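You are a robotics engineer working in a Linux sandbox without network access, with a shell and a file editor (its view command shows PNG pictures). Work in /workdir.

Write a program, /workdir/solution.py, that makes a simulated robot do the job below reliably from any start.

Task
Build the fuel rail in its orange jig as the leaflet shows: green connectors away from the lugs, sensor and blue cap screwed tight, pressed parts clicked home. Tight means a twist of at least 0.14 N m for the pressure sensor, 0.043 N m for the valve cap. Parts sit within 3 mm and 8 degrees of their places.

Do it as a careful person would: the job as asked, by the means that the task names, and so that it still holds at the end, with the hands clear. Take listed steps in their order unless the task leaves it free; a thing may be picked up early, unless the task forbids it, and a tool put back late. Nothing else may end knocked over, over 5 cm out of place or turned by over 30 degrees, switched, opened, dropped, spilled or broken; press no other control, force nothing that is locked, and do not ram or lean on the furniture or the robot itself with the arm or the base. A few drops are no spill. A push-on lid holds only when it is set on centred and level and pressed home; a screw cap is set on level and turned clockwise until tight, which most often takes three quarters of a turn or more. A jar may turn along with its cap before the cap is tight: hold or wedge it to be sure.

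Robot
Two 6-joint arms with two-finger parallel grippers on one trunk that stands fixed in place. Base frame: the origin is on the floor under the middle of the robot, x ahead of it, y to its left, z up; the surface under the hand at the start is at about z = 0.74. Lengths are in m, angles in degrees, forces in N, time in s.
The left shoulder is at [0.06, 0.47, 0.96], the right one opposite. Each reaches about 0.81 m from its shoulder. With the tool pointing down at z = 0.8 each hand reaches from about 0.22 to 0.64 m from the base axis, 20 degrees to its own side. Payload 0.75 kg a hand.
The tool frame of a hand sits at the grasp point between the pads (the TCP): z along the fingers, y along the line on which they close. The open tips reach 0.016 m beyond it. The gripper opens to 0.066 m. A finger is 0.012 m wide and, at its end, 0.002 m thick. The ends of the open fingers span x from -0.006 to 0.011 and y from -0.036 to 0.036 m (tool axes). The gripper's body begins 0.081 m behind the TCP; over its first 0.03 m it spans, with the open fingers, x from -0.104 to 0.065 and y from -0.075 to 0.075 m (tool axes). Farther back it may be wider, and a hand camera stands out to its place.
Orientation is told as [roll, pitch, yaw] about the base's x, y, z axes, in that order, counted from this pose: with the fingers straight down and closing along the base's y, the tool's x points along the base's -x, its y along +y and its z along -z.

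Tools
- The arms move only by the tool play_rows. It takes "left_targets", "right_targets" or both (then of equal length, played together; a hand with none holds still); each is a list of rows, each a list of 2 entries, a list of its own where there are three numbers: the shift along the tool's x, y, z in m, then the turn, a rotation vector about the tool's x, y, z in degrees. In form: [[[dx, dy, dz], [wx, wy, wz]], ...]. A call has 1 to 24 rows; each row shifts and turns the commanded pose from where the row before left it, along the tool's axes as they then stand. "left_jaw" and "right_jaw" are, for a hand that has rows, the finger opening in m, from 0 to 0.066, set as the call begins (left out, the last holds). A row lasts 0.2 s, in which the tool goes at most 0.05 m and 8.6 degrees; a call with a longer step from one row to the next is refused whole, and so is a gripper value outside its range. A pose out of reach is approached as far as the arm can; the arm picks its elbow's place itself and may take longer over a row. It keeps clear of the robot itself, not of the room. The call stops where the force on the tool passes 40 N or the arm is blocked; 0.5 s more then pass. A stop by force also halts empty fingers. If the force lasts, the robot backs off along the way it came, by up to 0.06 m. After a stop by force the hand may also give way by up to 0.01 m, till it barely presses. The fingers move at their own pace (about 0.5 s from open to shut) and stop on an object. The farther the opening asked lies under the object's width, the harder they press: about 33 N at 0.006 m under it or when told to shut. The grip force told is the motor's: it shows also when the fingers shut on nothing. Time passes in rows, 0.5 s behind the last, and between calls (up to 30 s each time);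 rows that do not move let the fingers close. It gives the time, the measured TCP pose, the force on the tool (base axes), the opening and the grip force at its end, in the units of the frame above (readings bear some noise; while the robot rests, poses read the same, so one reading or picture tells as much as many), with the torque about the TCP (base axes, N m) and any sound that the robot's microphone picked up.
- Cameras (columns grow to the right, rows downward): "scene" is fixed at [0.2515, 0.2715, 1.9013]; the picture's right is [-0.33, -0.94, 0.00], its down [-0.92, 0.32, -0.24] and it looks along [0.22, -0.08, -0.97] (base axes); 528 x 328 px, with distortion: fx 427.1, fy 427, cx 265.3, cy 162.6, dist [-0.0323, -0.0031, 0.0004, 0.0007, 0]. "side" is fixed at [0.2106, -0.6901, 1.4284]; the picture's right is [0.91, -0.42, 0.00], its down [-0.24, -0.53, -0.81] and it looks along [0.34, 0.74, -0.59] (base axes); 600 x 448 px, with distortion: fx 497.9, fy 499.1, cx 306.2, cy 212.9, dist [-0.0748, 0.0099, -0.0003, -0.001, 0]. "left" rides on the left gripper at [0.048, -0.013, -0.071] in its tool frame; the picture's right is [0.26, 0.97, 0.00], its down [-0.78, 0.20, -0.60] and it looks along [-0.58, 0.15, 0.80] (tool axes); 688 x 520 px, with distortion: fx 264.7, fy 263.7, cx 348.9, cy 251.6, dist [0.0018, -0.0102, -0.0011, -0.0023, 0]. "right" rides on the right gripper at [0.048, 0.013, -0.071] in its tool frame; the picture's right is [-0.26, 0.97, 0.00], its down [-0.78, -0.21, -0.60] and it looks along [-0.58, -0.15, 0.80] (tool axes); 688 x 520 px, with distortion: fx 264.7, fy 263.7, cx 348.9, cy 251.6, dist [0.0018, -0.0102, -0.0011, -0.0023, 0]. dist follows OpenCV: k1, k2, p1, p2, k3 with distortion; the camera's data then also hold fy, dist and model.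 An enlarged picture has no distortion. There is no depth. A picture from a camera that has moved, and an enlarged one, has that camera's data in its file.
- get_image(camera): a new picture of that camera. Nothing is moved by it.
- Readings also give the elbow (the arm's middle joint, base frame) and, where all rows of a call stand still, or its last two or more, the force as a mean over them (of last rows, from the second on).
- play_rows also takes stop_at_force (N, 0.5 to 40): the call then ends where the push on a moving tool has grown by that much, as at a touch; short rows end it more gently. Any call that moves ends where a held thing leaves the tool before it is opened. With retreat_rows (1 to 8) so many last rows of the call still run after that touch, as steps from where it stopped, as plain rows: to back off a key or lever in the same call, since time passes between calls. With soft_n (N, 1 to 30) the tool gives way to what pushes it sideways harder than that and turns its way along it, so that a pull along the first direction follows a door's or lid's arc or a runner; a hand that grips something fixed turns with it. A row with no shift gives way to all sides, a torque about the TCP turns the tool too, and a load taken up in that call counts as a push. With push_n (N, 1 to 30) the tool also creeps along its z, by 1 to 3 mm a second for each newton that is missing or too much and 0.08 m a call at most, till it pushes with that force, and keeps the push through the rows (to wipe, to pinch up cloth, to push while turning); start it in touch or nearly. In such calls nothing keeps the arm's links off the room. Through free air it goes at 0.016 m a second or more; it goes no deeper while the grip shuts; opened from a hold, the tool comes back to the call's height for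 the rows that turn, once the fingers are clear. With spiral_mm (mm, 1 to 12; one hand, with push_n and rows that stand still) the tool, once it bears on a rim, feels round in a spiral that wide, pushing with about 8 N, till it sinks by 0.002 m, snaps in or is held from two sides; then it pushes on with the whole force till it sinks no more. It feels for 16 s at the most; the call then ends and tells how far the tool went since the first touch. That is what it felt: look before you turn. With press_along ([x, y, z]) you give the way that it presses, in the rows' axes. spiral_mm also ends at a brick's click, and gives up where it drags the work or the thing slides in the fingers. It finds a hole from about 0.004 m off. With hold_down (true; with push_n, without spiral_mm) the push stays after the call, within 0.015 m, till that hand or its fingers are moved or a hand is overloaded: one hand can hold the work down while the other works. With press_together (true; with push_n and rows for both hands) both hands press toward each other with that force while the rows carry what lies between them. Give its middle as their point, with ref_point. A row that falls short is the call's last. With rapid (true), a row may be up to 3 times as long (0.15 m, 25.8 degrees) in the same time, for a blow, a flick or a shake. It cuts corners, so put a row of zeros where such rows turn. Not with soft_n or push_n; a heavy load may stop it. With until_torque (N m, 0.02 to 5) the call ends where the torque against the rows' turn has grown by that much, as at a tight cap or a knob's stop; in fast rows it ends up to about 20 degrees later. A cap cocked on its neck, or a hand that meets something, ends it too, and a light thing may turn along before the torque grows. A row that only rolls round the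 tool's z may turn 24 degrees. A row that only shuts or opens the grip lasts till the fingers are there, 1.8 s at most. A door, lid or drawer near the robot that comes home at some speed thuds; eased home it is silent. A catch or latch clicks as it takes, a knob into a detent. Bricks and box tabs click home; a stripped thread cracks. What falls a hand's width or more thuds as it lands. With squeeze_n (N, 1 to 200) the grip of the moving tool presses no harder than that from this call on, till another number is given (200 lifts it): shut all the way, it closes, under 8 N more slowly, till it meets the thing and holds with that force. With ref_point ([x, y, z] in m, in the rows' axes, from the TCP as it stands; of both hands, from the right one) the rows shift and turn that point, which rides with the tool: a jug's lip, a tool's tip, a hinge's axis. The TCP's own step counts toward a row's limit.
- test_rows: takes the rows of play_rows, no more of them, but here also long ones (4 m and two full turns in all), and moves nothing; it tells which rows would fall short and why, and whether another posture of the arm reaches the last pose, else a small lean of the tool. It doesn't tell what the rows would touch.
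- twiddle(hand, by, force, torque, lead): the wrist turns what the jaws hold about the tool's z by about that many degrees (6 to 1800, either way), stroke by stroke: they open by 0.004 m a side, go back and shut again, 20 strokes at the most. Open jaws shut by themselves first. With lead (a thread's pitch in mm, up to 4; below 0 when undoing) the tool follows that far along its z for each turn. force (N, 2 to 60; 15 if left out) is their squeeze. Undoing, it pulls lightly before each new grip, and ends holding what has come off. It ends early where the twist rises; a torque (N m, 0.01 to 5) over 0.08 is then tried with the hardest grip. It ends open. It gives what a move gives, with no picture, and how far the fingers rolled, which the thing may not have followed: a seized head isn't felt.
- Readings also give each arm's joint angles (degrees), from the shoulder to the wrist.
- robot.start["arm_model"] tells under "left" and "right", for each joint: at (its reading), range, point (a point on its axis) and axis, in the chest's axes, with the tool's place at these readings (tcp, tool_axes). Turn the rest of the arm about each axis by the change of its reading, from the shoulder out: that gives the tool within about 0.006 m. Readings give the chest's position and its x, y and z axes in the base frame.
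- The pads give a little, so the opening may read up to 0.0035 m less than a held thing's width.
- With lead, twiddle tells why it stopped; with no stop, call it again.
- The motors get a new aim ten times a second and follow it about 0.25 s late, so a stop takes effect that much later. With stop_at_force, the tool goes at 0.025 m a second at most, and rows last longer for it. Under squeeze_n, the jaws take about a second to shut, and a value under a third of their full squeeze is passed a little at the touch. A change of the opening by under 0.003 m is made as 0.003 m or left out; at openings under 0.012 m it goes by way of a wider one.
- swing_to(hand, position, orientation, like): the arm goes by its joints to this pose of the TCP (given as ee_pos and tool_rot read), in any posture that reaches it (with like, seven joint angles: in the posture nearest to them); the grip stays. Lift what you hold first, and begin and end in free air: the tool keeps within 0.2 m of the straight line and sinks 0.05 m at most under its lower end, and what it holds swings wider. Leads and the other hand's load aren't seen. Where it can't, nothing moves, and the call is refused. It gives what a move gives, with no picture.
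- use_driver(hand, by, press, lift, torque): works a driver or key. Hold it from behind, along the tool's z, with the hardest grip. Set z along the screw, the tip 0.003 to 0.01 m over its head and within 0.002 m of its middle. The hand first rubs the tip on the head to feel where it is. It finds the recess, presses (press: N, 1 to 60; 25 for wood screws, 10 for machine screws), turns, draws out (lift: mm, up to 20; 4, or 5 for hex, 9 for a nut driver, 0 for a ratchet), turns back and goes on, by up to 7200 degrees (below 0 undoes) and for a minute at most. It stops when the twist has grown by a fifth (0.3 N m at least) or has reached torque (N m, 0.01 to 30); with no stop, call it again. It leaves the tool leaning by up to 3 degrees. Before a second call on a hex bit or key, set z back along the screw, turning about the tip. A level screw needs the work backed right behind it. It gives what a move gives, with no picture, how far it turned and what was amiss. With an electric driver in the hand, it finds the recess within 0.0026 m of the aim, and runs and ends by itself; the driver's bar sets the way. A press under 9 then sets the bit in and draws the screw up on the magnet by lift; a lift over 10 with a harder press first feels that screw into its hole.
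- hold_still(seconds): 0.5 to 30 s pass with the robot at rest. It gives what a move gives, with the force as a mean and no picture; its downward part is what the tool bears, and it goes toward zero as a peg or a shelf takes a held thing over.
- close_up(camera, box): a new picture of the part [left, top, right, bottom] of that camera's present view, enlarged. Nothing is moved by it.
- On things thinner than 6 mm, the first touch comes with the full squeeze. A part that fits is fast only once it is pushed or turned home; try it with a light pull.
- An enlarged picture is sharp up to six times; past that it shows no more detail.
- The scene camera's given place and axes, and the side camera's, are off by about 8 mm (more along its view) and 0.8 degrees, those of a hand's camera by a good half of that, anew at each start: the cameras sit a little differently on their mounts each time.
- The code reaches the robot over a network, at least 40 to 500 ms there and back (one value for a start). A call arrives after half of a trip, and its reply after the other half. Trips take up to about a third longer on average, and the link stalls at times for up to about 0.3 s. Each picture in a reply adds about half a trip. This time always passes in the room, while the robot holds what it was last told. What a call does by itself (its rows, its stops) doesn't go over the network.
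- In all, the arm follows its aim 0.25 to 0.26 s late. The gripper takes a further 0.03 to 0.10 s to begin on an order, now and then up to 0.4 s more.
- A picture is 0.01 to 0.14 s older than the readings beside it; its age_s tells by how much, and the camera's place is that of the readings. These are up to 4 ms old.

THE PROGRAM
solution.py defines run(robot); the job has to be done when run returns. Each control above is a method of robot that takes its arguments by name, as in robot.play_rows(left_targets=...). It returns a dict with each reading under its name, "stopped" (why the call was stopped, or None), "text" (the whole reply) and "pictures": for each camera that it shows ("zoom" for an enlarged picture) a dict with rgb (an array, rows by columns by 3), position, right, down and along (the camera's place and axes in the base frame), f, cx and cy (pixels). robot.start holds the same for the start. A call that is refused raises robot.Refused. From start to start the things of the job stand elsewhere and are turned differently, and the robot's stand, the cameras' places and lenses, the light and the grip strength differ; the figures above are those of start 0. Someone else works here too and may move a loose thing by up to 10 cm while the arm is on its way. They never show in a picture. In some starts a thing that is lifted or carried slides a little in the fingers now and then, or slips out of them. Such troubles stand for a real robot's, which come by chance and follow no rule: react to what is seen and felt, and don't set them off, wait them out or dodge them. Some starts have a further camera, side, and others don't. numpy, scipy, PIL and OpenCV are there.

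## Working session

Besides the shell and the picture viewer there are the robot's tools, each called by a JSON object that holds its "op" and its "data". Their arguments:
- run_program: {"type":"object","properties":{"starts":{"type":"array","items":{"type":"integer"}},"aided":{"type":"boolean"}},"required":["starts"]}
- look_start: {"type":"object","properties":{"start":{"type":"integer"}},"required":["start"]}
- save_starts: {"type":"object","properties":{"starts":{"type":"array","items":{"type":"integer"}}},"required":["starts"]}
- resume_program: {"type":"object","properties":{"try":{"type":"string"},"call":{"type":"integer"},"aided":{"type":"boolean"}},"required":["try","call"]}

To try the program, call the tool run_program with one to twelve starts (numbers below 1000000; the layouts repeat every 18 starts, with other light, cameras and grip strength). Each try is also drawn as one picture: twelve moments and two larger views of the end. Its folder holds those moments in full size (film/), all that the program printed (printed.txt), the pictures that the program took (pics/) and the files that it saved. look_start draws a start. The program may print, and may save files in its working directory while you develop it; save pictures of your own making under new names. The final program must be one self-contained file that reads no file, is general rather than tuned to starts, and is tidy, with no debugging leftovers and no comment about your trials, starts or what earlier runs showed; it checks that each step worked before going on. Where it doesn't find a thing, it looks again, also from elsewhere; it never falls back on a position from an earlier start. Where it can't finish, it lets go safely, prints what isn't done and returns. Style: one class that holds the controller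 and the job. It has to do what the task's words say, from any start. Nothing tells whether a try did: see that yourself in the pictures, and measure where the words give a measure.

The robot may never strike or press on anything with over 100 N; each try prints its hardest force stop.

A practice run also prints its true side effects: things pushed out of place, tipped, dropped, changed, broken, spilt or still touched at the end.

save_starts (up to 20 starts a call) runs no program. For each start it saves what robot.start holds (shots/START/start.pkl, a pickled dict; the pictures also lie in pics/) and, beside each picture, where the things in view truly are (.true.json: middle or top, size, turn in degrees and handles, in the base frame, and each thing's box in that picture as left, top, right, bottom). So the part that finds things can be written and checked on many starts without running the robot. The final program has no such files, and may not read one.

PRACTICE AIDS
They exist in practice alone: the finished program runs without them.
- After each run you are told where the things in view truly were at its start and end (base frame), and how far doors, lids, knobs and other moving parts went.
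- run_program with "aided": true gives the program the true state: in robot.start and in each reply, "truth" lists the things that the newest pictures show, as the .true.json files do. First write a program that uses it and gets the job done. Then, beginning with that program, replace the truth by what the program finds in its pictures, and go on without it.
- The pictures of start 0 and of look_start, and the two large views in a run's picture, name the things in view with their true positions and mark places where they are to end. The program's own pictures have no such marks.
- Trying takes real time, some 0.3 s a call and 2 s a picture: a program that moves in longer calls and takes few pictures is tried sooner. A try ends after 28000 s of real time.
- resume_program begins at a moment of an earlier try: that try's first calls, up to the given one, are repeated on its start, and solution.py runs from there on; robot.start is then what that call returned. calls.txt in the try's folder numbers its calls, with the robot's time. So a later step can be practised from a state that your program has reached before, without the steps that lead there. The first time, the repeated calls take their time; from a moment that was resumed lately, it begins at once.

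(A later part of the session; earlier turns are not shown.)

```bash
cd /workdir; cat src/e_setup.py src/f_find.py
```

```text
    # ------------------------------------------------------------ getting ready

    def find_jig(self, arm):
        """Looks along the bench for the jig, and makes its frame that of the work."""
        for x, y, yaw in ((450, 0, 0), (450, 150, 0), (400, -100, 30), (520, 100, -30), (350, 300, 0)):
            turned_hand = self.base @ turn('z', yaw * DEG) @ turn('y', -8 * DEG) @ frame(FINGERS_DOWN, 0)
            spot = carried(self.base, (x, -y * arm.side, TABLE_HEIGHT))
            pose = self.facing(arm, spot, 330, turned_hand)
            self.travel(arm, pose)
            view = self.picture(arm)
            guess = jig_guess(view)
            if guess.score < 0.2:
                continue
            before, self.base = self.base, inverse(guess.pose) @ self.base
            if not self.fixed:
                if self.sight_jig(view, scatter((12, 12, 10), (3, 3, 2.5))):
                    self.fixed = [(FIXTURE, np.eye(4))]
                    return True
            else:
                view.pose = inverse(guess.pose) @ view.pose
                found = self.sight_jig(view, scatter((12, 12, 10), (3, 3, 2.5)))
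                if found:
                    self.base = before
                    self.calibrate(arm, 4)
                    return True
            self.base = before
        return False

    def study_jig(self, arm, count):
        """Looks at the jig from the poses that teach most about the arm's errors."""
        for _ in range(2 * count):
            if len(arm.sightings) >= count:
                break
            spots = np.c_[self.rng.uniform(-230, 230, 300), np.zeros((300, 2))]
            poses = self.facing(arm, spots, 230, hand_turns(self.rng, 300, 45))
            q, reached = self.joints(arm, poses)
            reached &= (self.headroom(poses, self.riders(arm), 40) > 60) & (abs(q[:, 3]) < 100 * DEG)
            gains = []
            for option in q[reached][:50]:
                slopes = self.camera_slopes(arm, option)[1]
                gain = np.linalg.slogdet(slopes @ arm.doubt @ slopes.T + POSE_NOISE)[1]
                gains.append(gain - 0.5 * abs(option - arm.q).max())
            self.travel(arm, poses[reached][np.argmax(gains)])
            self.sight_jig(self.picture(arm))

    def get_ready(self):
        self.lenses = {name: Record(focal=shot['f'], centre=np.array([shot['cx'], shot['cy']]))
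                       for name, shot in self.reading['pictures'].items()}
        for arm in self.arms:
            self.anchor(arm)
        for arm in self.arms:
            self.travel(arm, self.base @ frame(FINGERS_DOWN, (330, -330 * arm.side, TABLE_HEIGHT + 230)))
            self.find_camera(arm)
            self.grip(arm, OPEN)
            if not self.find_jig(arm):
                return False
            behind = carried(self.base, block(inverse(self.base)[0, 3] + 170, 1300, -900, 900, 0, 1))
            fill(self.barred, behind[:, :2] - MAP_CORNER, 255)
            self.maps = {}
            self.study_jig(arm, 8)
        return True

    # ------------------------------------------------------------ finding the parts

    def ground(self, point):
        """The height of what a loose part at this point rests on: the table or the plate of the jig."""
        return 8.0 if abs(point[0]) < 215 and abs(point[1] - 9) < 49 else 0.3

    def map_clutter(self, views):
        """Bars the back of the bench where no view has shown it bare; the leaflet there leans away from its foot."""
        cell, size = 4.0, self.bare.shape[::-1]
        to_base, corner = inverse(self.base @ shift(z=TABLE_HEIGHT)), np.array([140.0, -800.0])
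        for view in (view for view in views if view.balanced):
            light, a, b = np.moveaxis(view.tones, -1, 0)
            odd = ((light > 0.25) | (np.hypot(a, b) > 0.25)) & (silhouette(view, self.fixed + self.blockers()) == 0)
            seen_from = Record(**{**vars(view), 'pose': to_base @ view.pose})
            odd, shown = plan_view(seen_from, np.float32(odd), 0.0, corner, size, cell)
            odd = cv2.morphologyEx(np.uint8(shown & (odd > 0.5)), cv2.MORPH_CLOSE, square(5)) | ~shown
            self.bare |= shown & (cv2.morphologyEx(odd, cv2.MORPH_OPEN, square(9)) == 0)
        x = corner[0] + cell * np.arange(size[0])
        clutter = cv2.morphologyEx(np.uint8(~self.bare), cv2.MORPH_OPEN, square(7)) > 0
        barred = np.maximum.accumulate((clutter & (x > to_base[0, 3] + 170)) | (x > 810), axis=1)
        heights = np.uint8(np.minimum(barred * (15 + 2 * cell * np.cumsum(barred, axis=1)), 255))
        heights[:, 0], heights[:, 1:11] = 200, 130
        to_map = shift(*-MAP_CORNER) @ inverse(to_base) @ shift(*corner) @ np.diag([cell, cell, 1, 1])
        self.barred = cv2.warpAffine(heights, to_map[:2, [0, 1, 3]], MAP_SIZE[::-1], flags=cv2.INTER_NEAREST,
                                     borderMode=cv2.BORDER_REPLICATE)
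        self.maps = {}

    def in_the_open(self, point):
        column, row = (point[:2] - MAP_CORNER).astype(int)
        return bool(self.on_bench(point)) and self.barred[row, column] == 0

    def fallen_rails(self, view, pixel):
        """The poses, with the mark at this pixel, in which the rail may have come down on what is under it."""
        shape, mark = DRAWINGS['rail'], MARKS['rail'][1]
        yaws, rolls, pitches = np.mgrid[-35:36:2.5, 0:360:20, -12:13:2] * DEG
        poses = turn('z', self.rail_heading + yaws) @ turn('y', pitches) @ turn('x', rolls)
        heights = np.full(yaws.shape, 30.0)
        for _ in range(4):
            poses[..., :3, 3] = on_level(view, pixel, heights[..., None]) - poses[..., :3, :3] @ mark
            heights -= [self.headroom(row, shape.skin[::6], 0) for row in poses]
        lowest = (poses @ shift(z=12))[..., 2, 3].argmin(-1)
        poses = np.take_along_axis(poses, lowest[..., None, None, None], 2).reshape(-1, 4, 4)
        return list(poses[poses[:, 2, 3] < 75])

    def guesses(self, kind, view, pixel):
        """The least misfit, and the likeliest poses, of a resting part whose mark is at this pixel."""
        shape, mark = DRAWINGS[kind], MARKS[kind][1]
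        poses = self.fallen_rails(view, pixel) if kind == 'rail' and self.rail_heading is not None else []
        for pose in resting_turns(kind):
            lowest, anchor = carried(pose, shape.corners)[:, 2].min(), carried(pose, mark)
            spot = on_level(view, pixel, anchor[2] - lowest)
            spot = on_level(view, pixel, anchor[2] - lowest + self.ground(spot))
            poses.append(shift(*(spot - anchor)) @ pose)
        slid = [slide(view, shape, pose, 15 if kind == 'damper' else 7) for pose in poses]
        misfits, poses = zip(*sorted(slid, key=lambda guess: guess[0]))
        attitudes = np.unique([pose[2, :3].round(2) for pose in poses], axis=0, return_index=True)[1]
        likeliest = sorted({0, 1, 2, 3, *(() if kind == 'rail' else attitudes)})
        return misfits[0] + 0.4 * (1 - showing(view, shape, poses[0])), [poses[k] for k in likeliest if k < len(poses)]

    def recognise(self, kind, view, guesses, views):
        """The best fit, in all the views, that grows from guesses made in one of them."""
        shape, best, blockers = DRAWINGS[kind], Record(merit=0.0), self.fixed + self.blockers()
        for guess in guesses:
            doubt, pose = self.rest_doubt(guess, 3), guess
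            if kind == 'rail' and self.rail_heading is not None:
                doubt = scatter(4, (10, 1.5, 1.5))
                pose = search(view, shape, guess, doubt, self.rng)
            pose = refine([view], shape, pose, doubt, (3, 2, 1.5), self.fixed).pose
            others = [other for other in views if showing(other, shape, pose) > 0.2]
            fit = refine(others, shape, pose, doubt, (4, 3, 2, 1.5, 1, 1), self.fixed, guess)
            share, count = agreement(others, shape, fit.pose, blockers)
            fit.merit = share * min(1, 0.55 + 0.3 * count) - 0.01 * fit.stray - 0.05 * (MARKS[kind][0] == METAL)
            best = max(best, fit, key=lambda option: option.merit)
        return best

    @staticmethod
    def rest_doubt(pose, height):
        """How far a resting part may be from a guess: one that stands is level, one that lies may lean."""
        standing = abs(pose[2, 2]) > 0.99
        doubt = scatter((3, 3, 0.3), (0.3, 0.3, 5)) if standing else scatter((3, 3, height), 7)
        to_part = adjoint(frame(pose[:3, :3].T, 0))
        return to_part @ doubt @ to_part.T

    def candidates(self, kind, views):
        """The patches in the views that may be a part of this kind, the best first."""
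        paint, _, least, _ = MARKS[kind]
        found, screened = [], []
        for view in views:
            found += [Record(view=view, pixel=pixel, spot=on_level(view, pixel, 12.0), size=min(area / least, 3))
                      for pixel, area in patches(view, paint, self.blockers()) if least < area < 14 * least]
        for patch in sorted(found, key=lambda option: -option.size * self.rng.uniform(1, 1.1)):
            near = [other.misfit for other in screened if np.linalg.norm(other.spot - patch.spot) < 15]
            if len(near) < 3 and min(near, default=1) > 0.3 and len(screened) < 100 and self.in_the_open(patch.spot):
                patch.misfit, patch.guesses = self.guesses(kind, patch.view, patch.pixel)
                screened.append(patch)
        return sorted([patch for patch in screened if patch.misfit < 0.8], key=lambda option: option.misfit)

    def find_parts(self, views, enough):
        """Gives lost parts the best fits in these views that have enough merit; doubtful ones get a close look."""
        def new(fit):
            middle = carried(fit.pose, DRAWINGS[kind].middle)
            return all(np.linalg.norm(carried(pose, shape.middle) - middle) > 8 for shape, pose in self.blockers())

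        for view in views:
            view.distances = edge_distances(view.tones)
        for kind in MARKS:
            lost, fits = [part for part in self.parts if part.kind == kind and part.pose is None], []
            for patch in self.candidates(kind, views) if lost else []:
                column, row = np.int32(patch.pixel)
                if lost and len(fits) < 16 and not silhouette(patch.view, self.blockers())[row, column]:
                    fits.append(self.recognise(kind, patch.view, patch.guesses, views))
                    if fits[-1].merit > SURE and new(fits[-1]):
                        lost.pop().pose = levelled(kind, fits[-1].pose)
            for fit in sorted(fits, key=lambda option: -option.merit)[:COUNTS.get(kind, 1) + 2]:
                if lost and fit.merit > FAINT and new(fit):
                    lost[-1].pose = levelled(kind, fit.pose)
                    if fit.merit > enough or self.examine(self.look_at(lost[-1]), lost[-1], SURE):
                        lost.pop()
                    else:
                        lost[-1].pose = None

    def scan(self, around=None, reach=2000.0):
        """Views that show the bench, or the part of it round a point, twice over."""
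        grid = np.meshgrid(np.arange(240, 790, 20), np.arange(-670, 680, 20), TABLE_HEIGHT)
        cells = carried(self.base, np.stack(grid, -1).reshape(-1, 3))
        wanted = 2.0 * (np.linalg.norm(cells - (0 if around is None else around), axis=1) < reach)
        nearest = np.argmin([np.linalg.norm(cells - self.shoulder(arm), axis=1) for arm in self.arms], axis=0)
        views = []
        for k, arm in enumerate(self.arms):
            for _ in range(0 if arm.held else 9):
                own = np.flatnonzero((nearest == k) & (wanted > 0))
                if (wanted[own] ** 2).sum() < min(60, reach / 5):
                    break
                turns = hand_turns(self.rng, 1500, 35)
                poses = self.facing(arm, cells[self.rng.choice(own, len(turns))], 340, turns, -0.25)
                q, usable = self.joints(arm, poses)
                usable &= abs(q[:, 3]) < 90 * DEG
                usable[usable] = self.headroom(poses[usable], self.riders(arm), 30) > 30
                cameras = poses[usable] @ arm.camera
                sight = cells - cameras[:, None, :3, 3]
                pixels = project(self.lenses[arm.name], sight @ cameras[:, :3, :3])
                shown = (abs(pixels - (344, 128)) < (325, 112)).all(-1) & (unit(sight)[..., 2] < -0.72)
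                gains = shown @ (wanted ** 4 * np.where(nearest == k, 1, 0.5)) / (4 + abs(q[usable] - arm.q).max(1))
                if not gains.any():
                    break
                self.travel(arm, poses[usable][gains.argmax()])
                wanted = np.maximum(wanted - shown[gains.argmax()], 0)
                views += [self.picture(arm, zoom=1.8, middle=(x, 0)) for x in (0, PICTURE[0])]
        return views

    def survey(self, around=None, reach=2000.0):
        views = self.scan(around, reach)
        for view in views:
            self.sight_jig(view)
        self.map_clutter(views)
        self.find_parts(views, LIKELY if around is None else SURE)

    def look_for(self, part):
        """Searches the bench round the place where a part has gone missing."""
        if part.kind == 'rail':
            self.rail_heading = heading(part.pose)
        spot, part.pose = carried(part.pose, part.drawing.middle) * (1, 1, 0), None
        for reach in (60 + part.drawing.radius, 160 + part.drawing.radius):
            if part.pose is None:
                self.survey(spot, reach)

    def follow(self, view, shape, poses, doubt, blockers):
        """The fit of a drawing that is expected near one of some poses; if it isn't there, the search is widened."""
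        view.distances, poses, best = edge_distances(view.tones), np.reshape(poses, (-1, 4, 4)), Record(merit=-1.0)
        scale = view.focal / np.linalg.norm(carried(poses[0], shape.middle) - view.pose[:3, 3])
        spins = next((SPIN_TRIALS[kind] for kind in SPIN_TRIALS if shape is DRAWINGS[kind]), (0,))
        to_middle = adjoint(shift(*-shape.middle))
        doubt = doubt + to_middle @ scatter(0, (0, 0, 4 * any(spins))) @ to_middle.T
        for spread, pose, spin in product((0, 2, 12), poses, spins):
            if best.merit > (CLEAR if spin else PLAIN):
                break
            pose = pose @ turn('z', spin * DEG)
            start = search(view, shape, pose, doubt * spread, self.rng, blockers) if spread else pose
            fit = refine([view], shape, start, doubt * max(spread / 2, 1), (0.8 * scale, 0.5 * scale, 3, 2, 1.5, 1.5),
                         blockers, pose)
            fit.merit = agreement([view], shape, fit.pose, blockers)[0] - 0.003 * spread - 0.0007 * abs(spin)
            best = max(best, fit, key=lambda option: option.merit)
        return best

    def framing(self, part, pose, margin):
        """Points that frame a part, or the middle of a long one, with a margin."""
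        corners = part.drawing.corners
        low, high = np.maximum(corners.min(0), -80) - margin, np.minimum(corners.max(0), 80) + margin
        return carried(pose, block(*np.c_[low, high].ravel()))

    def examine(self, arm, part, enough=LIKELY):
        """Mends a resting part's pose from a close view; tells whether it was there."""
        view, blockers = self.picture(arm, self.framing(part, part.pose, 8), 3), self.fixed + self.blockers(part)
        seats = [step.seat for step in self.steps if step.part is part]
        fit = self.follow(view, part.drawing, [part.pose] + seats, self.rest_doubt(part.pose, 0.8), blockers)
        if fit.merit < SURE and not seats:
            mark = project(view, carried(inverse(view.pose) @ fit.pose, MARKS[part.kind][1]))
            for guess in self.guesses(part.kind, view, mark)[1]:
                other = self.follow(view, part.drawing, guess, self.rest_doubt(guess, 0.8), blockers)
                fit = other if other.merit > max(fit.merit + 0.05, SURE) else fit
        if fit.merit > enough:
            part.pose = levelled(part.kind, fit.pose)
        return fit.merit > enough

    def covered(self, part, camera):
        """The share of a part's upper half that other parts hide from a camera."""
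        points = carried(part.pose, part.drawing.skin[part.drawing.skin[:, 2] > part.drawing.middle[2]][::5])
        return np.any([hidden(shape, carried(inverse(pose), points), (inverse(pose) @ camera)[:3, 3])
                       for shape, pose in self.fixed + self.blockers(part)], axis=0).mean()

    def look_at(self, part):
        """Takes a hand to where its camera has a free and slanting view of a part; gives that arm."""
        middle, options = carried(part.pose, part.drawing.middle), []
        for distance in (160, 260, 400):
            for arm in () if options else self.arms:
                poses = self.facing(arm, middle, distance, hand_turns(self.rng, 800, 50))
                q, usable = self.joints(arm, poses)
                usable &= self.headroom(poses, self.riders(arm), 20) > 15
                costs = strain(q) / 2 + 0.3 * abs(q - arm.q).max(1) + \
                    4 * abs(unit((poses @ arm.camera)[:, :3, 3] - middle)[:, 2] - 0.78)
                options += [(costs[k] + 10 * self.covered(part, poses[k] @ arm.camera), arm, poses[k])
                            for k in np.flatnonzero(usable)[:60]]
        _, arm, pose = min(options, key=lambda option: option[0])
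        self.travel(arm, pose)
        return arm

    def follow_held(self, view, part, tool, adrift, blockers):
        """The fit of a held part, in a hand whose place is this uncertain; it may have swung round between the pads."""
        pads, best = shift(PAD_X, 0, BITES[0][0]), Record(merit=-1.0)
        for swing in np.outer(np.arange(0, 57, 8 if part.kind == 'rail' else 28), (1, -1)).ravel()[1:]:
            in_hand = pads @ turn('y', swing * DEG) @ inverse(pads) @ part.in_hand
            to_middle = adjoint(shift(*-part.drawing.middle) @ inverse(in_hand) @ pads)
            doubt = to_middle @ (scatter((0.6, 0.3, 1.0), (1.5, 4.0, 2.0)) + scatter(adrift, 0)) @ to_middle.T
            fit = self.follow(view, part.drawing, tool @ in_hand, doubt, blockers)
            fit.merit += -0.06 if swing else 0.06
            best = max(best, fit, key=lambda option: option.merit)
            if best.merit > SURE:
                break
        return best

    def examine_held(self, arm, view):
        """Mends the pose of the part in the hand; tells whether it was seen."""
        part, tool = arm.held, view.pose @ inverse(arm.camera)
        fit = self.follow_held(view, part, tool, 0.0, self.blockers())
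        if fit.merit > LIKELY:
            part.in_hand = inverse(tool) @ fit.pose
        return fit.merit > LIKELY
```

```bash
cd /workdir; cat src/g_handle.py; cat dev/harness.py dev/common.py dev/full.py
```

```text
    # ------------------------------------------------------------ choosing grasps

    def effort(self, arm, poses, spans, part):
        """How awkward and how tight tool poses are, with the fingers shut and open as far as their spans tell."""
        lean, (q, usable) = np.pi - slant(poses), self.joints(arm, poses)
        usable &= lean < 52 * DEG
        stretched = (shoulder_load(q, part.weight) > SHOULDER_LIFTS) * (1 + np.maximum(q[:, 1] / DEG - 48, 0) ** 2 / 25)
        strained = np.maximum(strain(q), strain(self.joints(arm, shift(z=25) @ poses)[0]))
        cost, spans = np.where(usable, 2 * lean + strained + stretched, np.inf), np.broadcast_to(spans, (len(q), 2))
        for setback in arm.setbacks:
            cost += 4 * ((abs(poses - setback)[:, :3] @ (25, 25, 25, 1)).max(1) < 15)
        for shut, wide in np.unique(spans[usable], axis=0):
            rows = (spans == (shut, wide)).all(1)
            for opening, give in ((wide, 2.8), (shut, 1.5)):
                rows &= np.isfinite(cost)
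                room = self.headroom(poses[rows], fingers(opening), 1, part)
                cost[rows] += np.where(room < -give, np.inf, (room < 0.8) * (3 - room))
            rows &= np.isfinite(cost)
            for margin, price in ((3, 1.5), (6, 0.4)):
                cost[rows] += price * (self.headroom(poses[rows], fingers(wide), margin, part) < 0.8)
            room = self.headroom(poses[rows], HAND_SKIN, 6, part)
            cost[rows] += np.where(room < 2, np.inf, np.maximum(25 - room, 0) / 25 + np.maximum(8 - room, 0))
        return cost

    def delivery_effort(self, arm, poses):
        """The effort of taking what the arm holds to these tool poses."""
        cost = self.effort(arm, poses, grasps_of(arm.held.kind).spans[arm.held.grasp], arm.held)
        return np.where(arm.pinned & (self.joints(arm, poses)[0][:, 1] < arm.q[1]), np.inf, cost)

    @staticmethod
    def askew(kind, leans):
        """The drawback of fitting a part whose axis leans against the hand's; leaning one way, it hides its seat."""
        awry = leans / DEG - 3
        return 0.0 if kind == 'rail' else np.where(abs(awry - 5) < 35, (awry / np.where(awry > 0, 12, 9)) ** 2, np.inf)

    @staticmethod
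    def over_a_stroke(kind, costs):
        """From the efforts at each spin, the worst in the quarter turn that a screwed part has to make from there."""
        return np.max([np.roll(costs, k, -1) for k in range(7)], axis=0) if kind in PITCHES else costs

    def fitting_efforts(self, part, seat):
        """For each arm and grasp, the effort of fitting the part with it."""
        grasps = grasps_of(part.kind)
        drawbacks = np.where(grasps.ends == TOP, grasps.drawbacks + self.askew(part.kind, grasps.leans), np.inf)
        costs, rows = np.array([drawbacks, drawbacks]), np.isfinite(drawbacks)
        for arm, cost in zip(self.arms, costs):
            cost[rows] += self.effort(arm, seat @ inverse(grasps.poses[rows]), grasps.spans[rows], part)
            if part.kind not in KEYED:
                spun = self.over_a_stroke(part.kind, cost.reshape(-1, len(SPINS)))
                cost[:] = np.repeat(spun.min(1), len(SPINS))
        return costs

    def picking_efforts(self, part, pose, fitting, detour=SETTING):
        """For each arm and grasp, the effort of picking the part up at a pose and of all that has to follow."""
        grasps, costs = grasps_of(part.kind), []
        poses, stands = pose @ inverse(grasps.poses), (part.kind not in LYING) & (abs(grasps.leans) < 41 * DEG)
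        for arm, own, other in zip(self.arms, fitting, fitting[::-1]):
            handing = np.where((grasps.ends == FOOT) & (abs(grasps.leans) > 55 * DEG), HANDING + other.min(), np.inf)
            setting = detour + np.where(stands | (part.kind == 'rail'), 0, HANDING) + fitting.min()
            onward = np.min([own, handing, setting], axis=0)
            costs.append(self.effort(arm, poses, grasps.spans, part) + grasps.drawbacks + onward)
        return np.array(costs)

    def plan_meeting(self, giver, fitting):
        """The other arm's best grasp on what the giver holds, its effort, and where the giver should hold it out."""
        part, taker, best = giver.held, self.other(giver), Record(cost=np.inf)
        grasps, costs = grasps_of(part.kind), fitting[self.arms.index(taker)].copy()
        takes, rows = part.in_hand @ inverse(grasps.poses), np.argsort(costs)[:150]
        for opening in np.unique(grasps.openings[rows]):
            same = rows[grasps.openings[rows] == opening]
            points = np.vstack([fingers(opening), fingers(opening - 9), HAND_SKIN[::2]])
            points = points @ np.swapaxes(takes[same, :3, :3], 1, 2) + takes[same, None, :3, 3]
            gaps = distance_from(hand_hulls(giver.opening + 3), points).min(1)
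            costs[same] += np.where(gaps > 1.5, 4 / np.maximum(gaps, 1.5), np.inf)
        spots = carried(self.base, self.rng.uniform((290, -90, 80), (460, 90, 190), (4000, 3)) + (0, 0, TABLE_HEIGHT))
        poses = shift(*spots.T) @ hand_turns(self.rng, 4000, 80)
        for grasp in rows[np.argsort(costs[rows])[:8]]:
            cost, hands = costs[grasp] + spots[:, 2] / 150, ((giver, poses), (taker, poses @ takes[grasp]))
            for arm, options in hands:
                q, usable = self.joints(arm, options)
                cost = cost + np.where(usable, strain(q) + 0.3 * (np.pi - slant(options)) ** 4, np.inf)
            for k in np.argsort(cost)[:20]:
                if cost[k] < best.cost and all(self.headroom(options[k], self.riders(arm), 30) > 25 and
                                               self.headroom(options[k] @ shift(z=-130), HAND_SKIN, 5) > 0
                                               for arm, options in hands):
                    best = Record(cost=cost[k], grasp=grasp, pose=poses[k], fitting=costs[grasp])
        return best

    def rests_for(self, part):
        """The turns in which a held part is best set down: steady, with the fingers side by side over the table."""
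        tilts = {'rail': (0,), 'ring': (0, 45, 135)}.get(part.kind, (0, 90, 180))
        spins = {'rail': 360, 'injector': 180, 'sensor': 60}.get(part.kind, 15)
        rests = np.array([turn('y', tilt * DEG) @ turn('z', spin * DEG) for tilt in tilts
                          for spin in range(0, 360, spins)])
        rests[:, 2, 3] = 0.3 - (part.drawing.corners @ rests[:, 2, :3].T).min(0)
        hands = rests @ inverse(part.in_hand)
        tips = (fingers(grasps_of(part.kind).openings[part.grasp]) @ hands[:, 2, :3].T + hands[:, 2, 3]).min(0)
        drops = np.maximum(1.5 - tips, 0)
        awry = abs(hands[:, 2, 1]) + drops / 8 + 9 * (np.pi - slant(hands) > 52 * DEG) + \
            (part.kind in LYING) * abs(rests[:, 2, 2]) - (part.kind == 'ring') * rests[:, 2, 2]
        return (shift(z=drops) @ rests)[awry < awry.min() + 0.1]

    def plan_setting(self, arm, fitting):
        """A free place on the table for what the arm holds, from which it is best taken further."""
        part, rests, count = arm.held, self.rests_for(arm.held), 40000
        spots = np.c_[self.rng.uniform(240, 700, count), self.rng.normal(0, 260, count), np.zeros(count)]
        poses = shift(*(carried(self.base, spots) * (1, 1, 0)).T) @ turn('z', self.rng.uniform(0, 2 * np.pi, count)) @ \
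            rests[self.rng.integers(len(rests), size=count)]
        q, free = self.joints(arm, poses @ inverse(part.in_hand))
        free &= (strain(q) < 4) & (q[:, 1] > (arm.q[1] if arm.pinned else -np.pi))
        with self.as_built(self.steps[:self.last_step(part)]):
            for point in part.drawing.skin[::3]:
                spots = poses[free, :3, :3] @ point + poses[free, :3, 3]
                free[free] = (self.heights(spots, 12 if part.kind == 'rail' else 22) == 0) & self.on_bench(spots, 15)
            poses, swings = poses[free][:2000], abs(q - arm.q).max(1)[free][:2000]
            costs = self.delivery_effort(arm, poses @ inverse(part.in_hand)) / 2 + swings
            rows = []
            for taker in self.arms:
                beyond = np.maximum(np.linalg.norm(poses[:, :2, 3] - self.shoulder(taker)[:2], axis=1) - 500, 0)
                order = np.argsort(costs + beyond / 30 + self.rng.uniform(0, 1.2, len(costs)))
                rows += [k for k in order[:20] if np.isfinite(costs[k])]
            rows.sort(key=lambda k: costs[k] + self.picking_efforts(part, poses[k], fitting, 3 * SETTING).min())
        return next((pose for pose in poses[rows] if self.overloaded(arm, arm.q) or
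                     self.route(arm, shift(z=20) @ pose @ inverse(part.in_hand))[1] < 8), None)

    # ------------------------------------------------------------ handling

    def slipped(self, arm):
        """Whether the fingers have shut on nothing where they should hold a part."""
        return arm.held is not None and arm.opening < grasps_of(arm.held.kind).widths[arm.held.grasp] - 6

    def standoff(self, arm, pose, part):
        """A pose back along the tool's axis, with room for the hand, from which the camera sees the work."""
        poses = pose @ shift(z=-np.arange(50, 130, 10))
        return poses[np.argmax(self.headroom(poses, self.riders(arm), 5, part) > 6)]

    def close_on(self, arm, part, grasp, pose):
        """Comes in along the tool's axis and shuts the fingers on a part; gives its pose in the hand, if it is there."""
        grasps = grasps_of(part.kind)
        arm.jaw, planned, depth = grasps.openings[grasp], grasps.poses[grasp], grasps.depths[grasp]
        goal, spot, long = pose @ inverse(planned), np.array([PAD_X, 0, depth]), part.kind == 'rail'
        aim, overlap = goal @ shift(z=2.5 * long), max(TIP - depth, 2.0)
        for back in (30, 12):
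            near = aim @ shift(z=-back)
            self.drive(arm, self.straight(arm, self.pose(arm), near, 20) + self.straight(arm, near, aim, 6), True)
            miss = carried(inverse(self.pose(arm)) @ goal, spot) - spot
            if miss[2] > 7 or (miss[2] < overlap / 2 and (long or np.hypot(miss[0], miss[2]) < 1.6)):
                break
            aim = aim @ shift(*miss)
        if np.linalg.norm(miss) < 7 and miss[2] < overlap + 0.5:
            self.grip(arm, 0.0, squeeze_n=SQUEEZES.get(part.kind, 200))
            if -6 < arm.opening - grasps.widths[grasp] < 2.5:
                return shift(*miss * (1, 0, 1)) @ planned
        arm.setbacks.append(goal)
        self.grip(arm, grasps.openings[grasp])
        self.move(arm, self.pose(arm) @ shift(z=-40), 12)
        return None

    def let_go(self, arm, back=40):
        """Opens the fingers and draws them back along their axis."""
        part, arm.held, arm.pinned = arm.held, None, False
        self.grip(arm, max(grasps_of(part.kind).openings[part.grasp], arm.jaw))
        self.move(arm, self.pose(arm) @ shift(z=-back), 12)

    def take(self, part, fitting):
        """Grips a part with the grasp that suits what follows, after a close look at it; gives the arm that has it."""
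        grasps, arm = grasps_of(part.kind), None
        for _ in range(4):
            costs, poses = self.picking_efforts(part, part.pose, fitting), part.pose @ inverse(grasps.poses)
            if arm:
                swings = np.arccos(np.clip(((poses[:, :3, :3] * self.pose(arm)[:3, :3]).sum((1, 2)) - 1) / 2, -1, 1))
                costs += 0.7
                costs[self.arms.index(arm)] += np.minimum(swings, 0.7) - 0.7
            index, grasp = np.unravel_index(costs.argmin(), costs.shape)
            if np.isinf(costs.min()):
                return None
            if arm is self.arms[index] and swings[grasp] < 0.7:
                break
            arm = self.arms[index]
            arm.jaw = min(grasps.openings[grasp] + 20, OPEN)
            self.travel(arm, self.standoff(arm, poses[grasp], part))
            if not self.examine(arm, part):
                arm.setbacks.append(poses[grasp])
                self.look_for(part)
                return None
        in_hand = self.close_on(arm, part, grasp, part.pose)
        if in_hand is None:
            return None
        arm.held, part.in_hand, part.grasp, part.pose = part, in_hand, grasp, None
        return arm

    def pick(self, part, fitting):
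        """Takes a part and lifts it, after making room at it if need be; gives the arm that has it."""
        for _ in range(5):
            if part.pose is None or not self.free(part):
                break
        arm = None if part.pose is None else self.take(part, fitting)
        if arm:
            self.move(arm, shift(z=30) @ self.pose(arm), 8)
        return arm

    def still_holds(self, arm):
        """Tells whether the part is still in the hand; one that has slipped out is looked for."""
        if self.slipped(arm):
            part = arm.held
            part.pose = self.pose(arm) @ part.in_hand
            self.let_go(arm)
            self.look_for(part)
        return arm.held is not None

    def put_down(self, arm, fitting):
        """Sets the held part on a free place of the table; tells whether there was one."""
        part = arm.held
        for _ in range(3):
            pose, before = self.plan_setting(arm, fitting), part.in_hand
            if pose is None or not self.travel(arm, shift(z=20) @ pose @ inverse(before)):
                return pose is not None
            seen = self.examine_held(arm, self.picture(arm, self.framing(part, self.pose(arm) @ before, 12), 3))
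            if not apart(before, part.in_hand, 10, 8):
                break
        self.move(arm, pose @ inverse(part.in_hand), 4, True)
        part.pose = shift(z=0.3 - carried(pose, part.drawing.corners)[:, 2].min()) @ pose
        self.let_go(arm)
        if not seen or abs(np.sin(2 * slant(pose))) > 0.5:
            self.look_for(part)
        return True

    def lower(self, arm):
        """Lowers the held part onto whatever is under it, and lets it go there."""
        part = arm.held
        self.move(arm, shift(z=1 - self.headroom(self.pose(arm), self.riders(arm), 1)) @ self.pose(arm), 4)
        part.pose = self.pose(arm) @ part.in_hand
        self.let_go(arm)
        self.look_for(part)

    def hand_over(self, giver, meeting):
        """The giver holds the part out by its foot, and the other hand takes it by its top."""
        part, taker = giver.held, self.other(giver)
        grasps = grasps_of(part.kind)
        if not self.travel(giver, meeting.pose):
            return
        pose = self.pose(giver) @ part.in_hand
        goal, taker.jaw = pose @ inverse(grasps.poses[meeting.grasp]), min(grasps.openings[meeting.grasp] + 20, OPEN)
        self.travel(taker, goal @ shift(z=-130), alone=False)
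        self.move(taker, goal @ shift(z=-50), 30)
        view, in_hand = self.picture(taker, self.framing(part, pose, 12), 3), None
        fit = self.follow_held(view, part, self.pose(giver), 1.0, [(fingertip_drawing(giver.opening), self.pose(giver))])
        if fit.merit > LIKELY and apart(pose, fit.pose, 10, 12):
            part.in_hand = inverse(self.pose(giver)) @ fit.pose
        elif fit.merit > LIKELY:
            in_hand = self.close_on(taker, part, meeting.grasp, fit.pose)
        if in_hand is None:
            self.move(taker, goal @ shift(z=-130), 30)
            return
        self.let_go(giver, 110)
        taker.held, part.in_hand, part.grasp = part, in_hand, meeting.grasp


# ---------------------------------------------------------------- development harness
import pickle, time, os, traceback, sys
np.set_printoptions(precision=2, suppress=True, linewidth=200)
cv2.setNumThreads(1)
LOG = open('log.txt', 'a')


def note(*a):
    print(*a, file=LOG, flush=True)


class Tap:
    def __init__(self, robot):
        self.inner, self.start, self.Refused, self.n = robot, robot.start, robot.Refused, 0
        self.file = open('tape.pkl', 'wb')
        self.truth = robot.start.get('truth')
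        self.clock = 0
        pickle.dump(('start', {}, robot.start), self.file)

    def __getattr__(self, name):
        def go(**k):
            r = getattr(self.inner, name)(**k)
            self.n += 1
            self.clock = r.get('clock', self.clock)
            self.truth = r.get('truth', self.truth)
            slim = dict(r)
            slim['pictures'] = {c: {**p, 'rgb': cv2.imencode('.png', p['rgb'], [cv2.IMWRITE_PNG_COMPRESSION, 1])[1]} for c, p in (r.get('pictures') or {}).items()}
            pickle.dump((name, k, slim), self.file)
            self.file.flush()
            odd = [l for l in r['text'].split('\n') if not l.startswith(('left', 'right', 'chest', 'clock', 'stops so far'))]
            if name != 'close_up' and odd:
                note('   #%d %s:' % (self.n, name), ' | '.join(odd)[:400])
            return r
        return go


def overlay(view, things, name, gain=1.0):
    t = view.tones
    l = t[..., 0] + np.log(136)
    b = l - 2 * t[..., 2] / 3
    g = l + t[..., 2] / 3 - t[..., 1] / 2
    im = np.clip((np.exp(np.dstack([b, g, g + t[..., 1]])) - 8) * gain, 0, 255).astype(np.uint8).copy()
    cv2.drawContours(im, cv2.findContours(view.masked.copy(), cv2.RETR_LIST, cv2.CHAIN_APPROX_NONE)[0], -1, (255, 0, 255), 1)
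    for shape, pose in things:
        rows = edges(view, shape, pose)
        if len(rows):
            px, across, _ = trace(view, rows, pose)
            for p, a in zip(px, across[:, ::-1] * [1.5, -1.5]):
                cv2.line(im, tuple(((p - a) * 16).astype(int)), tuple(((p + a) * 16).astype(int)), (255, 255, 0), 1, cv2.LINE_AA, 4)
    if name:
        cv2.imwrite(name, im)
    return im


class Dev(FuelRailJob):
    def __init__(self, robot):
        super().__init__(robot if type(robot).__name__ != 'Robot' else Tap(robot))

    def say(self, *a):
        note('#%d t=%.0f cpu=%.0f' % (self.robot.n, self.robot.clock, time.process_time()), *a)

    def checkpoint(self, tag=''):
        state = {k: v for k, v in self.__dict__.items() if k not in ('robot', 'maps', 'barred', 'reading', 'stop_after') and not callable(v)}
        state['barred'] = cv2.imencode('.png', self.barred)[1]
        pickle.dump(state, open('state%04d.pkl' % self.robot.n, 'wb'))
        self.say('checkpoint', tag)

    @classmethod
    def restore(cls, robot, path):
        self = cls.__new__(cls)
        self.__dict__.update(pickle.load(open(path, 'rb')))
        self.robot, self.maps, self.reading = robot if type(robot).__name__ != 'Robot' else Tap(robot), {}, robot.start
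        self.robot.n = int(path[-8:-4])
        self.barred = cv2.imdecode(self.barred, 0)
        for part in self.parts:
            part.drawing = DRAWINGS[part.kind]
            part.weight = WEIGHTS.get(part.kind, 0.2)
        self.fixed = [(FIXTURE, np.eye(4))]
        self.rail_heading = getattr(self, 'rail_heading', None)
        if not hasattr(self, 'bare'):
            grid = np.stack(np.meshgrid(140.0 + 4 * np.arange(215), -800.0 + 4 * np.arange(400), TABLE_HEIGHT), -1)[:, :, 0]
            cells = np.clip((carried(self.base, grid.reshape(-1, 3))[:, :2] - MAP_CORNER).round().astype(int), 0, np.array(MAP_SIZE[::-1]) - 1)
            self.bare = (self.barred[cells[:, 1], cells[:, 0]] == 0).reshape(400, 215)
        for arm in self.arms:
            arm.pinned = False
            arm.setbacks = getattr(arm, 'setbacks', [])
        old, self.steps, self.clicked = getattr(self, 'steps', []), leaflet(), False
        fitted = [p for p in self.parts if getattr(p, 'fitted', False)]
        for s, o in zip(self.steps, old):
            s.done, s.part = o.done, getattr(o, "part", None)
            if s.done and s.part is None:
                s.part = next(p for p in fitted if p.kind == s.kind and not any(t.part is p for t in self.steps))
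        return self

    def find_camera(self, arm):
        s = super().find_camera(arm)
        d = difference(arm.told_camera, arm.camera)
        self.say('camera', arm.name, '%.2f' % s, arm.camera[:3, 3] - arm.told_camera[:3, 3], d[3:] / DEG)
        return s

    def sight_jig(self, view, doubt=None):
        before = self.pose(view.arm, view.q) @ view.arm.camera
        ok = super().sight_jig(view, doubt)
        d = difference(before @ inverse(view.arm.camera), view.pose @ inverse(view.arm.camera))
        self.say('jig', view.arm.name, ok, d[:3], d[3:] / DEG)
        return ok


def run(robot):
    try:
        trial(robot)
    except Exception:
        note(traceback.format_exc())
        print('EXCEPTION', traceback.format_exc()[-300:])


def legacy(robot, S):
    """A job restored from the old survey checkpoints."""
    import glob
    job = Dev.restore(robot, sorted(glob.glob('/workdir/runs/013_start%d/state*.pkl' % S))[-1])
    views, _ = pickle.load(open('/workdir/runs/013_start%d/survey.pkl' % S, 'rb'))
    for v in views:
        v.tones = v.tones.astype(np.float32)
    job.map_clutter(views)
    job.parts = [Record(kind=k, drawing=DRAWINGS[k], pose=p, last=None, weight=WEIGHTS.get(k, 0.2), fitted=False)
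                 for k, p in pickle.load(open('/workdir/tmp/parts%d.pkl' % S, 'rb'))]
    return job


import resource, fcntl, select, ctypes


def r1(v):
    return np.round(v, 1)


class X(Dev):
    shots = 0
    trail = []
    stop_after = None

    def follow(self, view, shape, pose, doubt, blockers):
        fit = super().follow(view, shape, pose, doubt, blockers)
        pose = np.reshape(pose, (-1, 4, 4))[0]
        d = difference(pose, fit.pose)
        self.shots += 1
        name = 'f%04d_%d.jpg' % (self.robot.n, self.shots)
        overlay(view, [(shape, fit.pose)], name)
        kind = next((k for k, s in DRAWINGS.items() if s is shape), 'jig')
        self.say('  follow', kind, name, 'merit %.2f' % fit.merit, r1(carried(fit.pose, shape.middle) - carried(pose, shape.middle)), r1(pose[:3, :3] @ d[3:] / DEG))
        return fit

    def sight_jig(self, view, doubt=None):
        return FuelRailJob.sight_jig(self, view, doubt)

    def survey(self, around=None, reach=2000.0):
        self.say('survey', around, reach)
        lock = None
        while lock is None and around is None:
            for k in range(3):
                f = open('/tmp/survey%d.lock' % k, 'w')
                try:
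                    fcntl.flock(f, fcntl.LOCK_EX | fcntl.LOCK_NB)
                    lock = f
                    break
                except OSError:
                    f.close()
            else:
                select.select([], [], [], 2)
        super().survey(around, reach)
        ctypes.CDLL('libc.so.6').malloc_trim(0)
        if lock:
            lock.close()
        if around is None and not self.steps[0].done:
            self.checkpoint('survey')

    def scan(self, around=None, reach=2000.0):
        views = super().scan(around, reach)
        self.say('views', len(views))
        return views

    def take(self, part, fitting):
        self.say('take', part.kind, r1(part.pose[:3, 3]), 'tilt %.0f' % (slant(part.pose) / DEG))
        return super().take(part, fitting)

    def close_on(self, arm, part, grasp, pose):
        r = super().close_on(arm, part, grasp, pose)
        g = grasps_of(part.kind)
        self.say('  close_on', arm.name, 'w %.1f end %d lean %.0f' % (g.widths[grasp], g.ends[grasp], g.leans[grasp] / DEG), 'open %.1f' % arm.opening, 'FAILED' if r is None else r1((r - g.poses[grasp])[[0, 2], 3]), 'q', (arm.q / DEG).round())
        return r

    def put_down(self, arm, fitting):
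        part = arm.held
        r = super().put_down(arm, fitting)
        self.say('put down', r, None if part.pose is None else r1(part.pose[:3, 3]))
        return r

    def lower(self, arm):
        self.say('LOWER', arm.held.kind)
        super().lower(arm)

    def hand_over(self, giver, meeting):
        self.say('meeting cost %.1f fitting %.1f' % (meeting.cost, meeting.fitting))
        super().hand_over(giver, meeting)
        self.say('handed', [a.held is not None for a in self.arms], [round(a.opening, 1) for a in self.arms])

    def set_aside(self, part):
        self.say('SET ASIDE', part.kind)
        super().set_aside(part)

    def shove(self, part):
        self.say('SHOVE', part.kind, r1(part.pose[:3, 3]), 'room %.1f' % self.room_at(part))
        r = super().shove(part)
        self.say('shoved', r, None if part.pose is None else (r1(part.pose[:3, 3]), 'room %.1f' % self.room_at(part)))
        return r

    def stand_up(self, step):
        self.say('STAND UP', r1(step.part.pose[:3, 2] * 57), r1(step.part.pose[:3, 3] - step.seat[:3, 3]))
        super().stand_up(step)

    def press(self, step):
        self.say('PRESS', step.kind, r1(step.part.pose[:3, 2] * 57), r1(step.part.pose[:3, 3] - step.seat[:3, 3]))
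        super().press(step)

    def refit(self, step):
        self.say('REFIT', step.kind)
        super().refit(step)

    def relieve(self, arm):
        super().relieve(arm)
        self.say('  relieved', (arm.q / DEG).round(1), 'load %.2f' % shoulder_load(arm.q, 4.0))

    def look_at(self, part):
        before = [self.covered(part, self.pose(a) @ a.camera) for a in self.arms]
        arm = super().look_at(part)
        self.say('  look_at', part.kind, arm.name, 'covered', np.round(before, 2), '-> %.2f' % self.covered(part, self.pose(arm) @ arm.camera))
        return arm

    def look_for(self, part):
        self.say('LOST', part.kind)
        super().look_for(part)

    def bear(self, arm, goal, point, force):
        if not self.trail:
            self.trail.append('at %s' % r1(self.miss(arm, goal, point)))
        super().bear(arm, goal, point, force)
        self.trail.append('%d:%.1f' % (force, self.miss(arm, goal, point)[2]))

    def push(self, arm, goal, point, depth, most):
        self.trail = []
        h = super().push(arm, goal, point, depth, most)
        self.say('  push', arm.name, ' '.join(self.trail), 'CLICK' if self.clicked else 'no click', r1(self.miss(arm, goal, point)), 'open %.1f' % arm.opening, 'q', (arm.q / DEG).round())
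        return h

    def plan_cant(self, step):
        s = super().plan_cant(step)
        if s is not None:
            self.say('  cant', r1(s[:3, 2]), r1(slant(s) / DEG))
        return s

    def tucked(self, arm, shoulder):
        path = super().tucked(arm, shoulder)
        if path is None:
            self.say('  NO TUCK from', (arm.q / DEG).round(1))
        else:
            self.say('  tuck from', (arm.q / DEG).round(1), 'to', (path[-1] / DEG).round(), 'load %.2f' % shoulder_load(path[-1], 4.0), 'roll %.0f' % (slant(self.pose(arm, path[-1]) @ arm.held.in_hand) / DEG), 'rows', len(path))
        return path

    def stroke(self, arm, pose, start, end, push=0.0):
        t = super().stroke(arm, pose, start, end, push)
        self.trail.append('%.2f' % t)
        self.last_stroke = r1((self.pose(arm) @ arm.held.in_hand - pose)[:3, 3])
        return t

    def screw(self, arm, step, seat, height):
        self.trail = []
        self.say('  range', r1(np.array(self.spin_range(arm, seat)) / DEG))
        ok = super().screw(arm, step, seat, height)
        self.say('  screw', ok, ' '.join(self.trail), self.last_stroke)
        return ok

    def inspect(self, arm, step):
        fit = super().inspect(arm, step)
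        o = difference(step.seat, fit.pose)
        self.say('  inspect %.2f' % fit.merit, r1(o[:3]), 'lean %.1f spin %.1f' % (slant(fit.pose) / DEG, o[5] / DEG))
        return fit

    def perform(self, step):
        if step.done:
            return True
        self.say('STEP', step.kind, step.seat[:2, 3])
        ok = super().perform(step)
        self.checkpoint('%s %s' % (step.kind, 'DONE' if ok else 'FAILED'))
        return ok and step.kind != self.stop_after

    def drive(self, arm, path, exact=False):
        q0 = arm.q.copy()
        ok = super().drive(arm, path, exact)
        with open('drives.pkl', 'ab') as f:
            pickle.dump((arm.side, arm.held.weight if arm.held else 0, ok, exact, q0, np.array(path[-3:]), arm.bias.copy(), arm.q.copy(), self.robot.n), f)
        return ok


def resumed(robot, path, stop_after=None):
    job = X.restore(robot, path)
    job.stop_after = stop_after
    job.get_ready = lambda: True
    for arm in job.arms:
        job.read(arm)
    return job


def trial(robot):
    X(robot).run()
```

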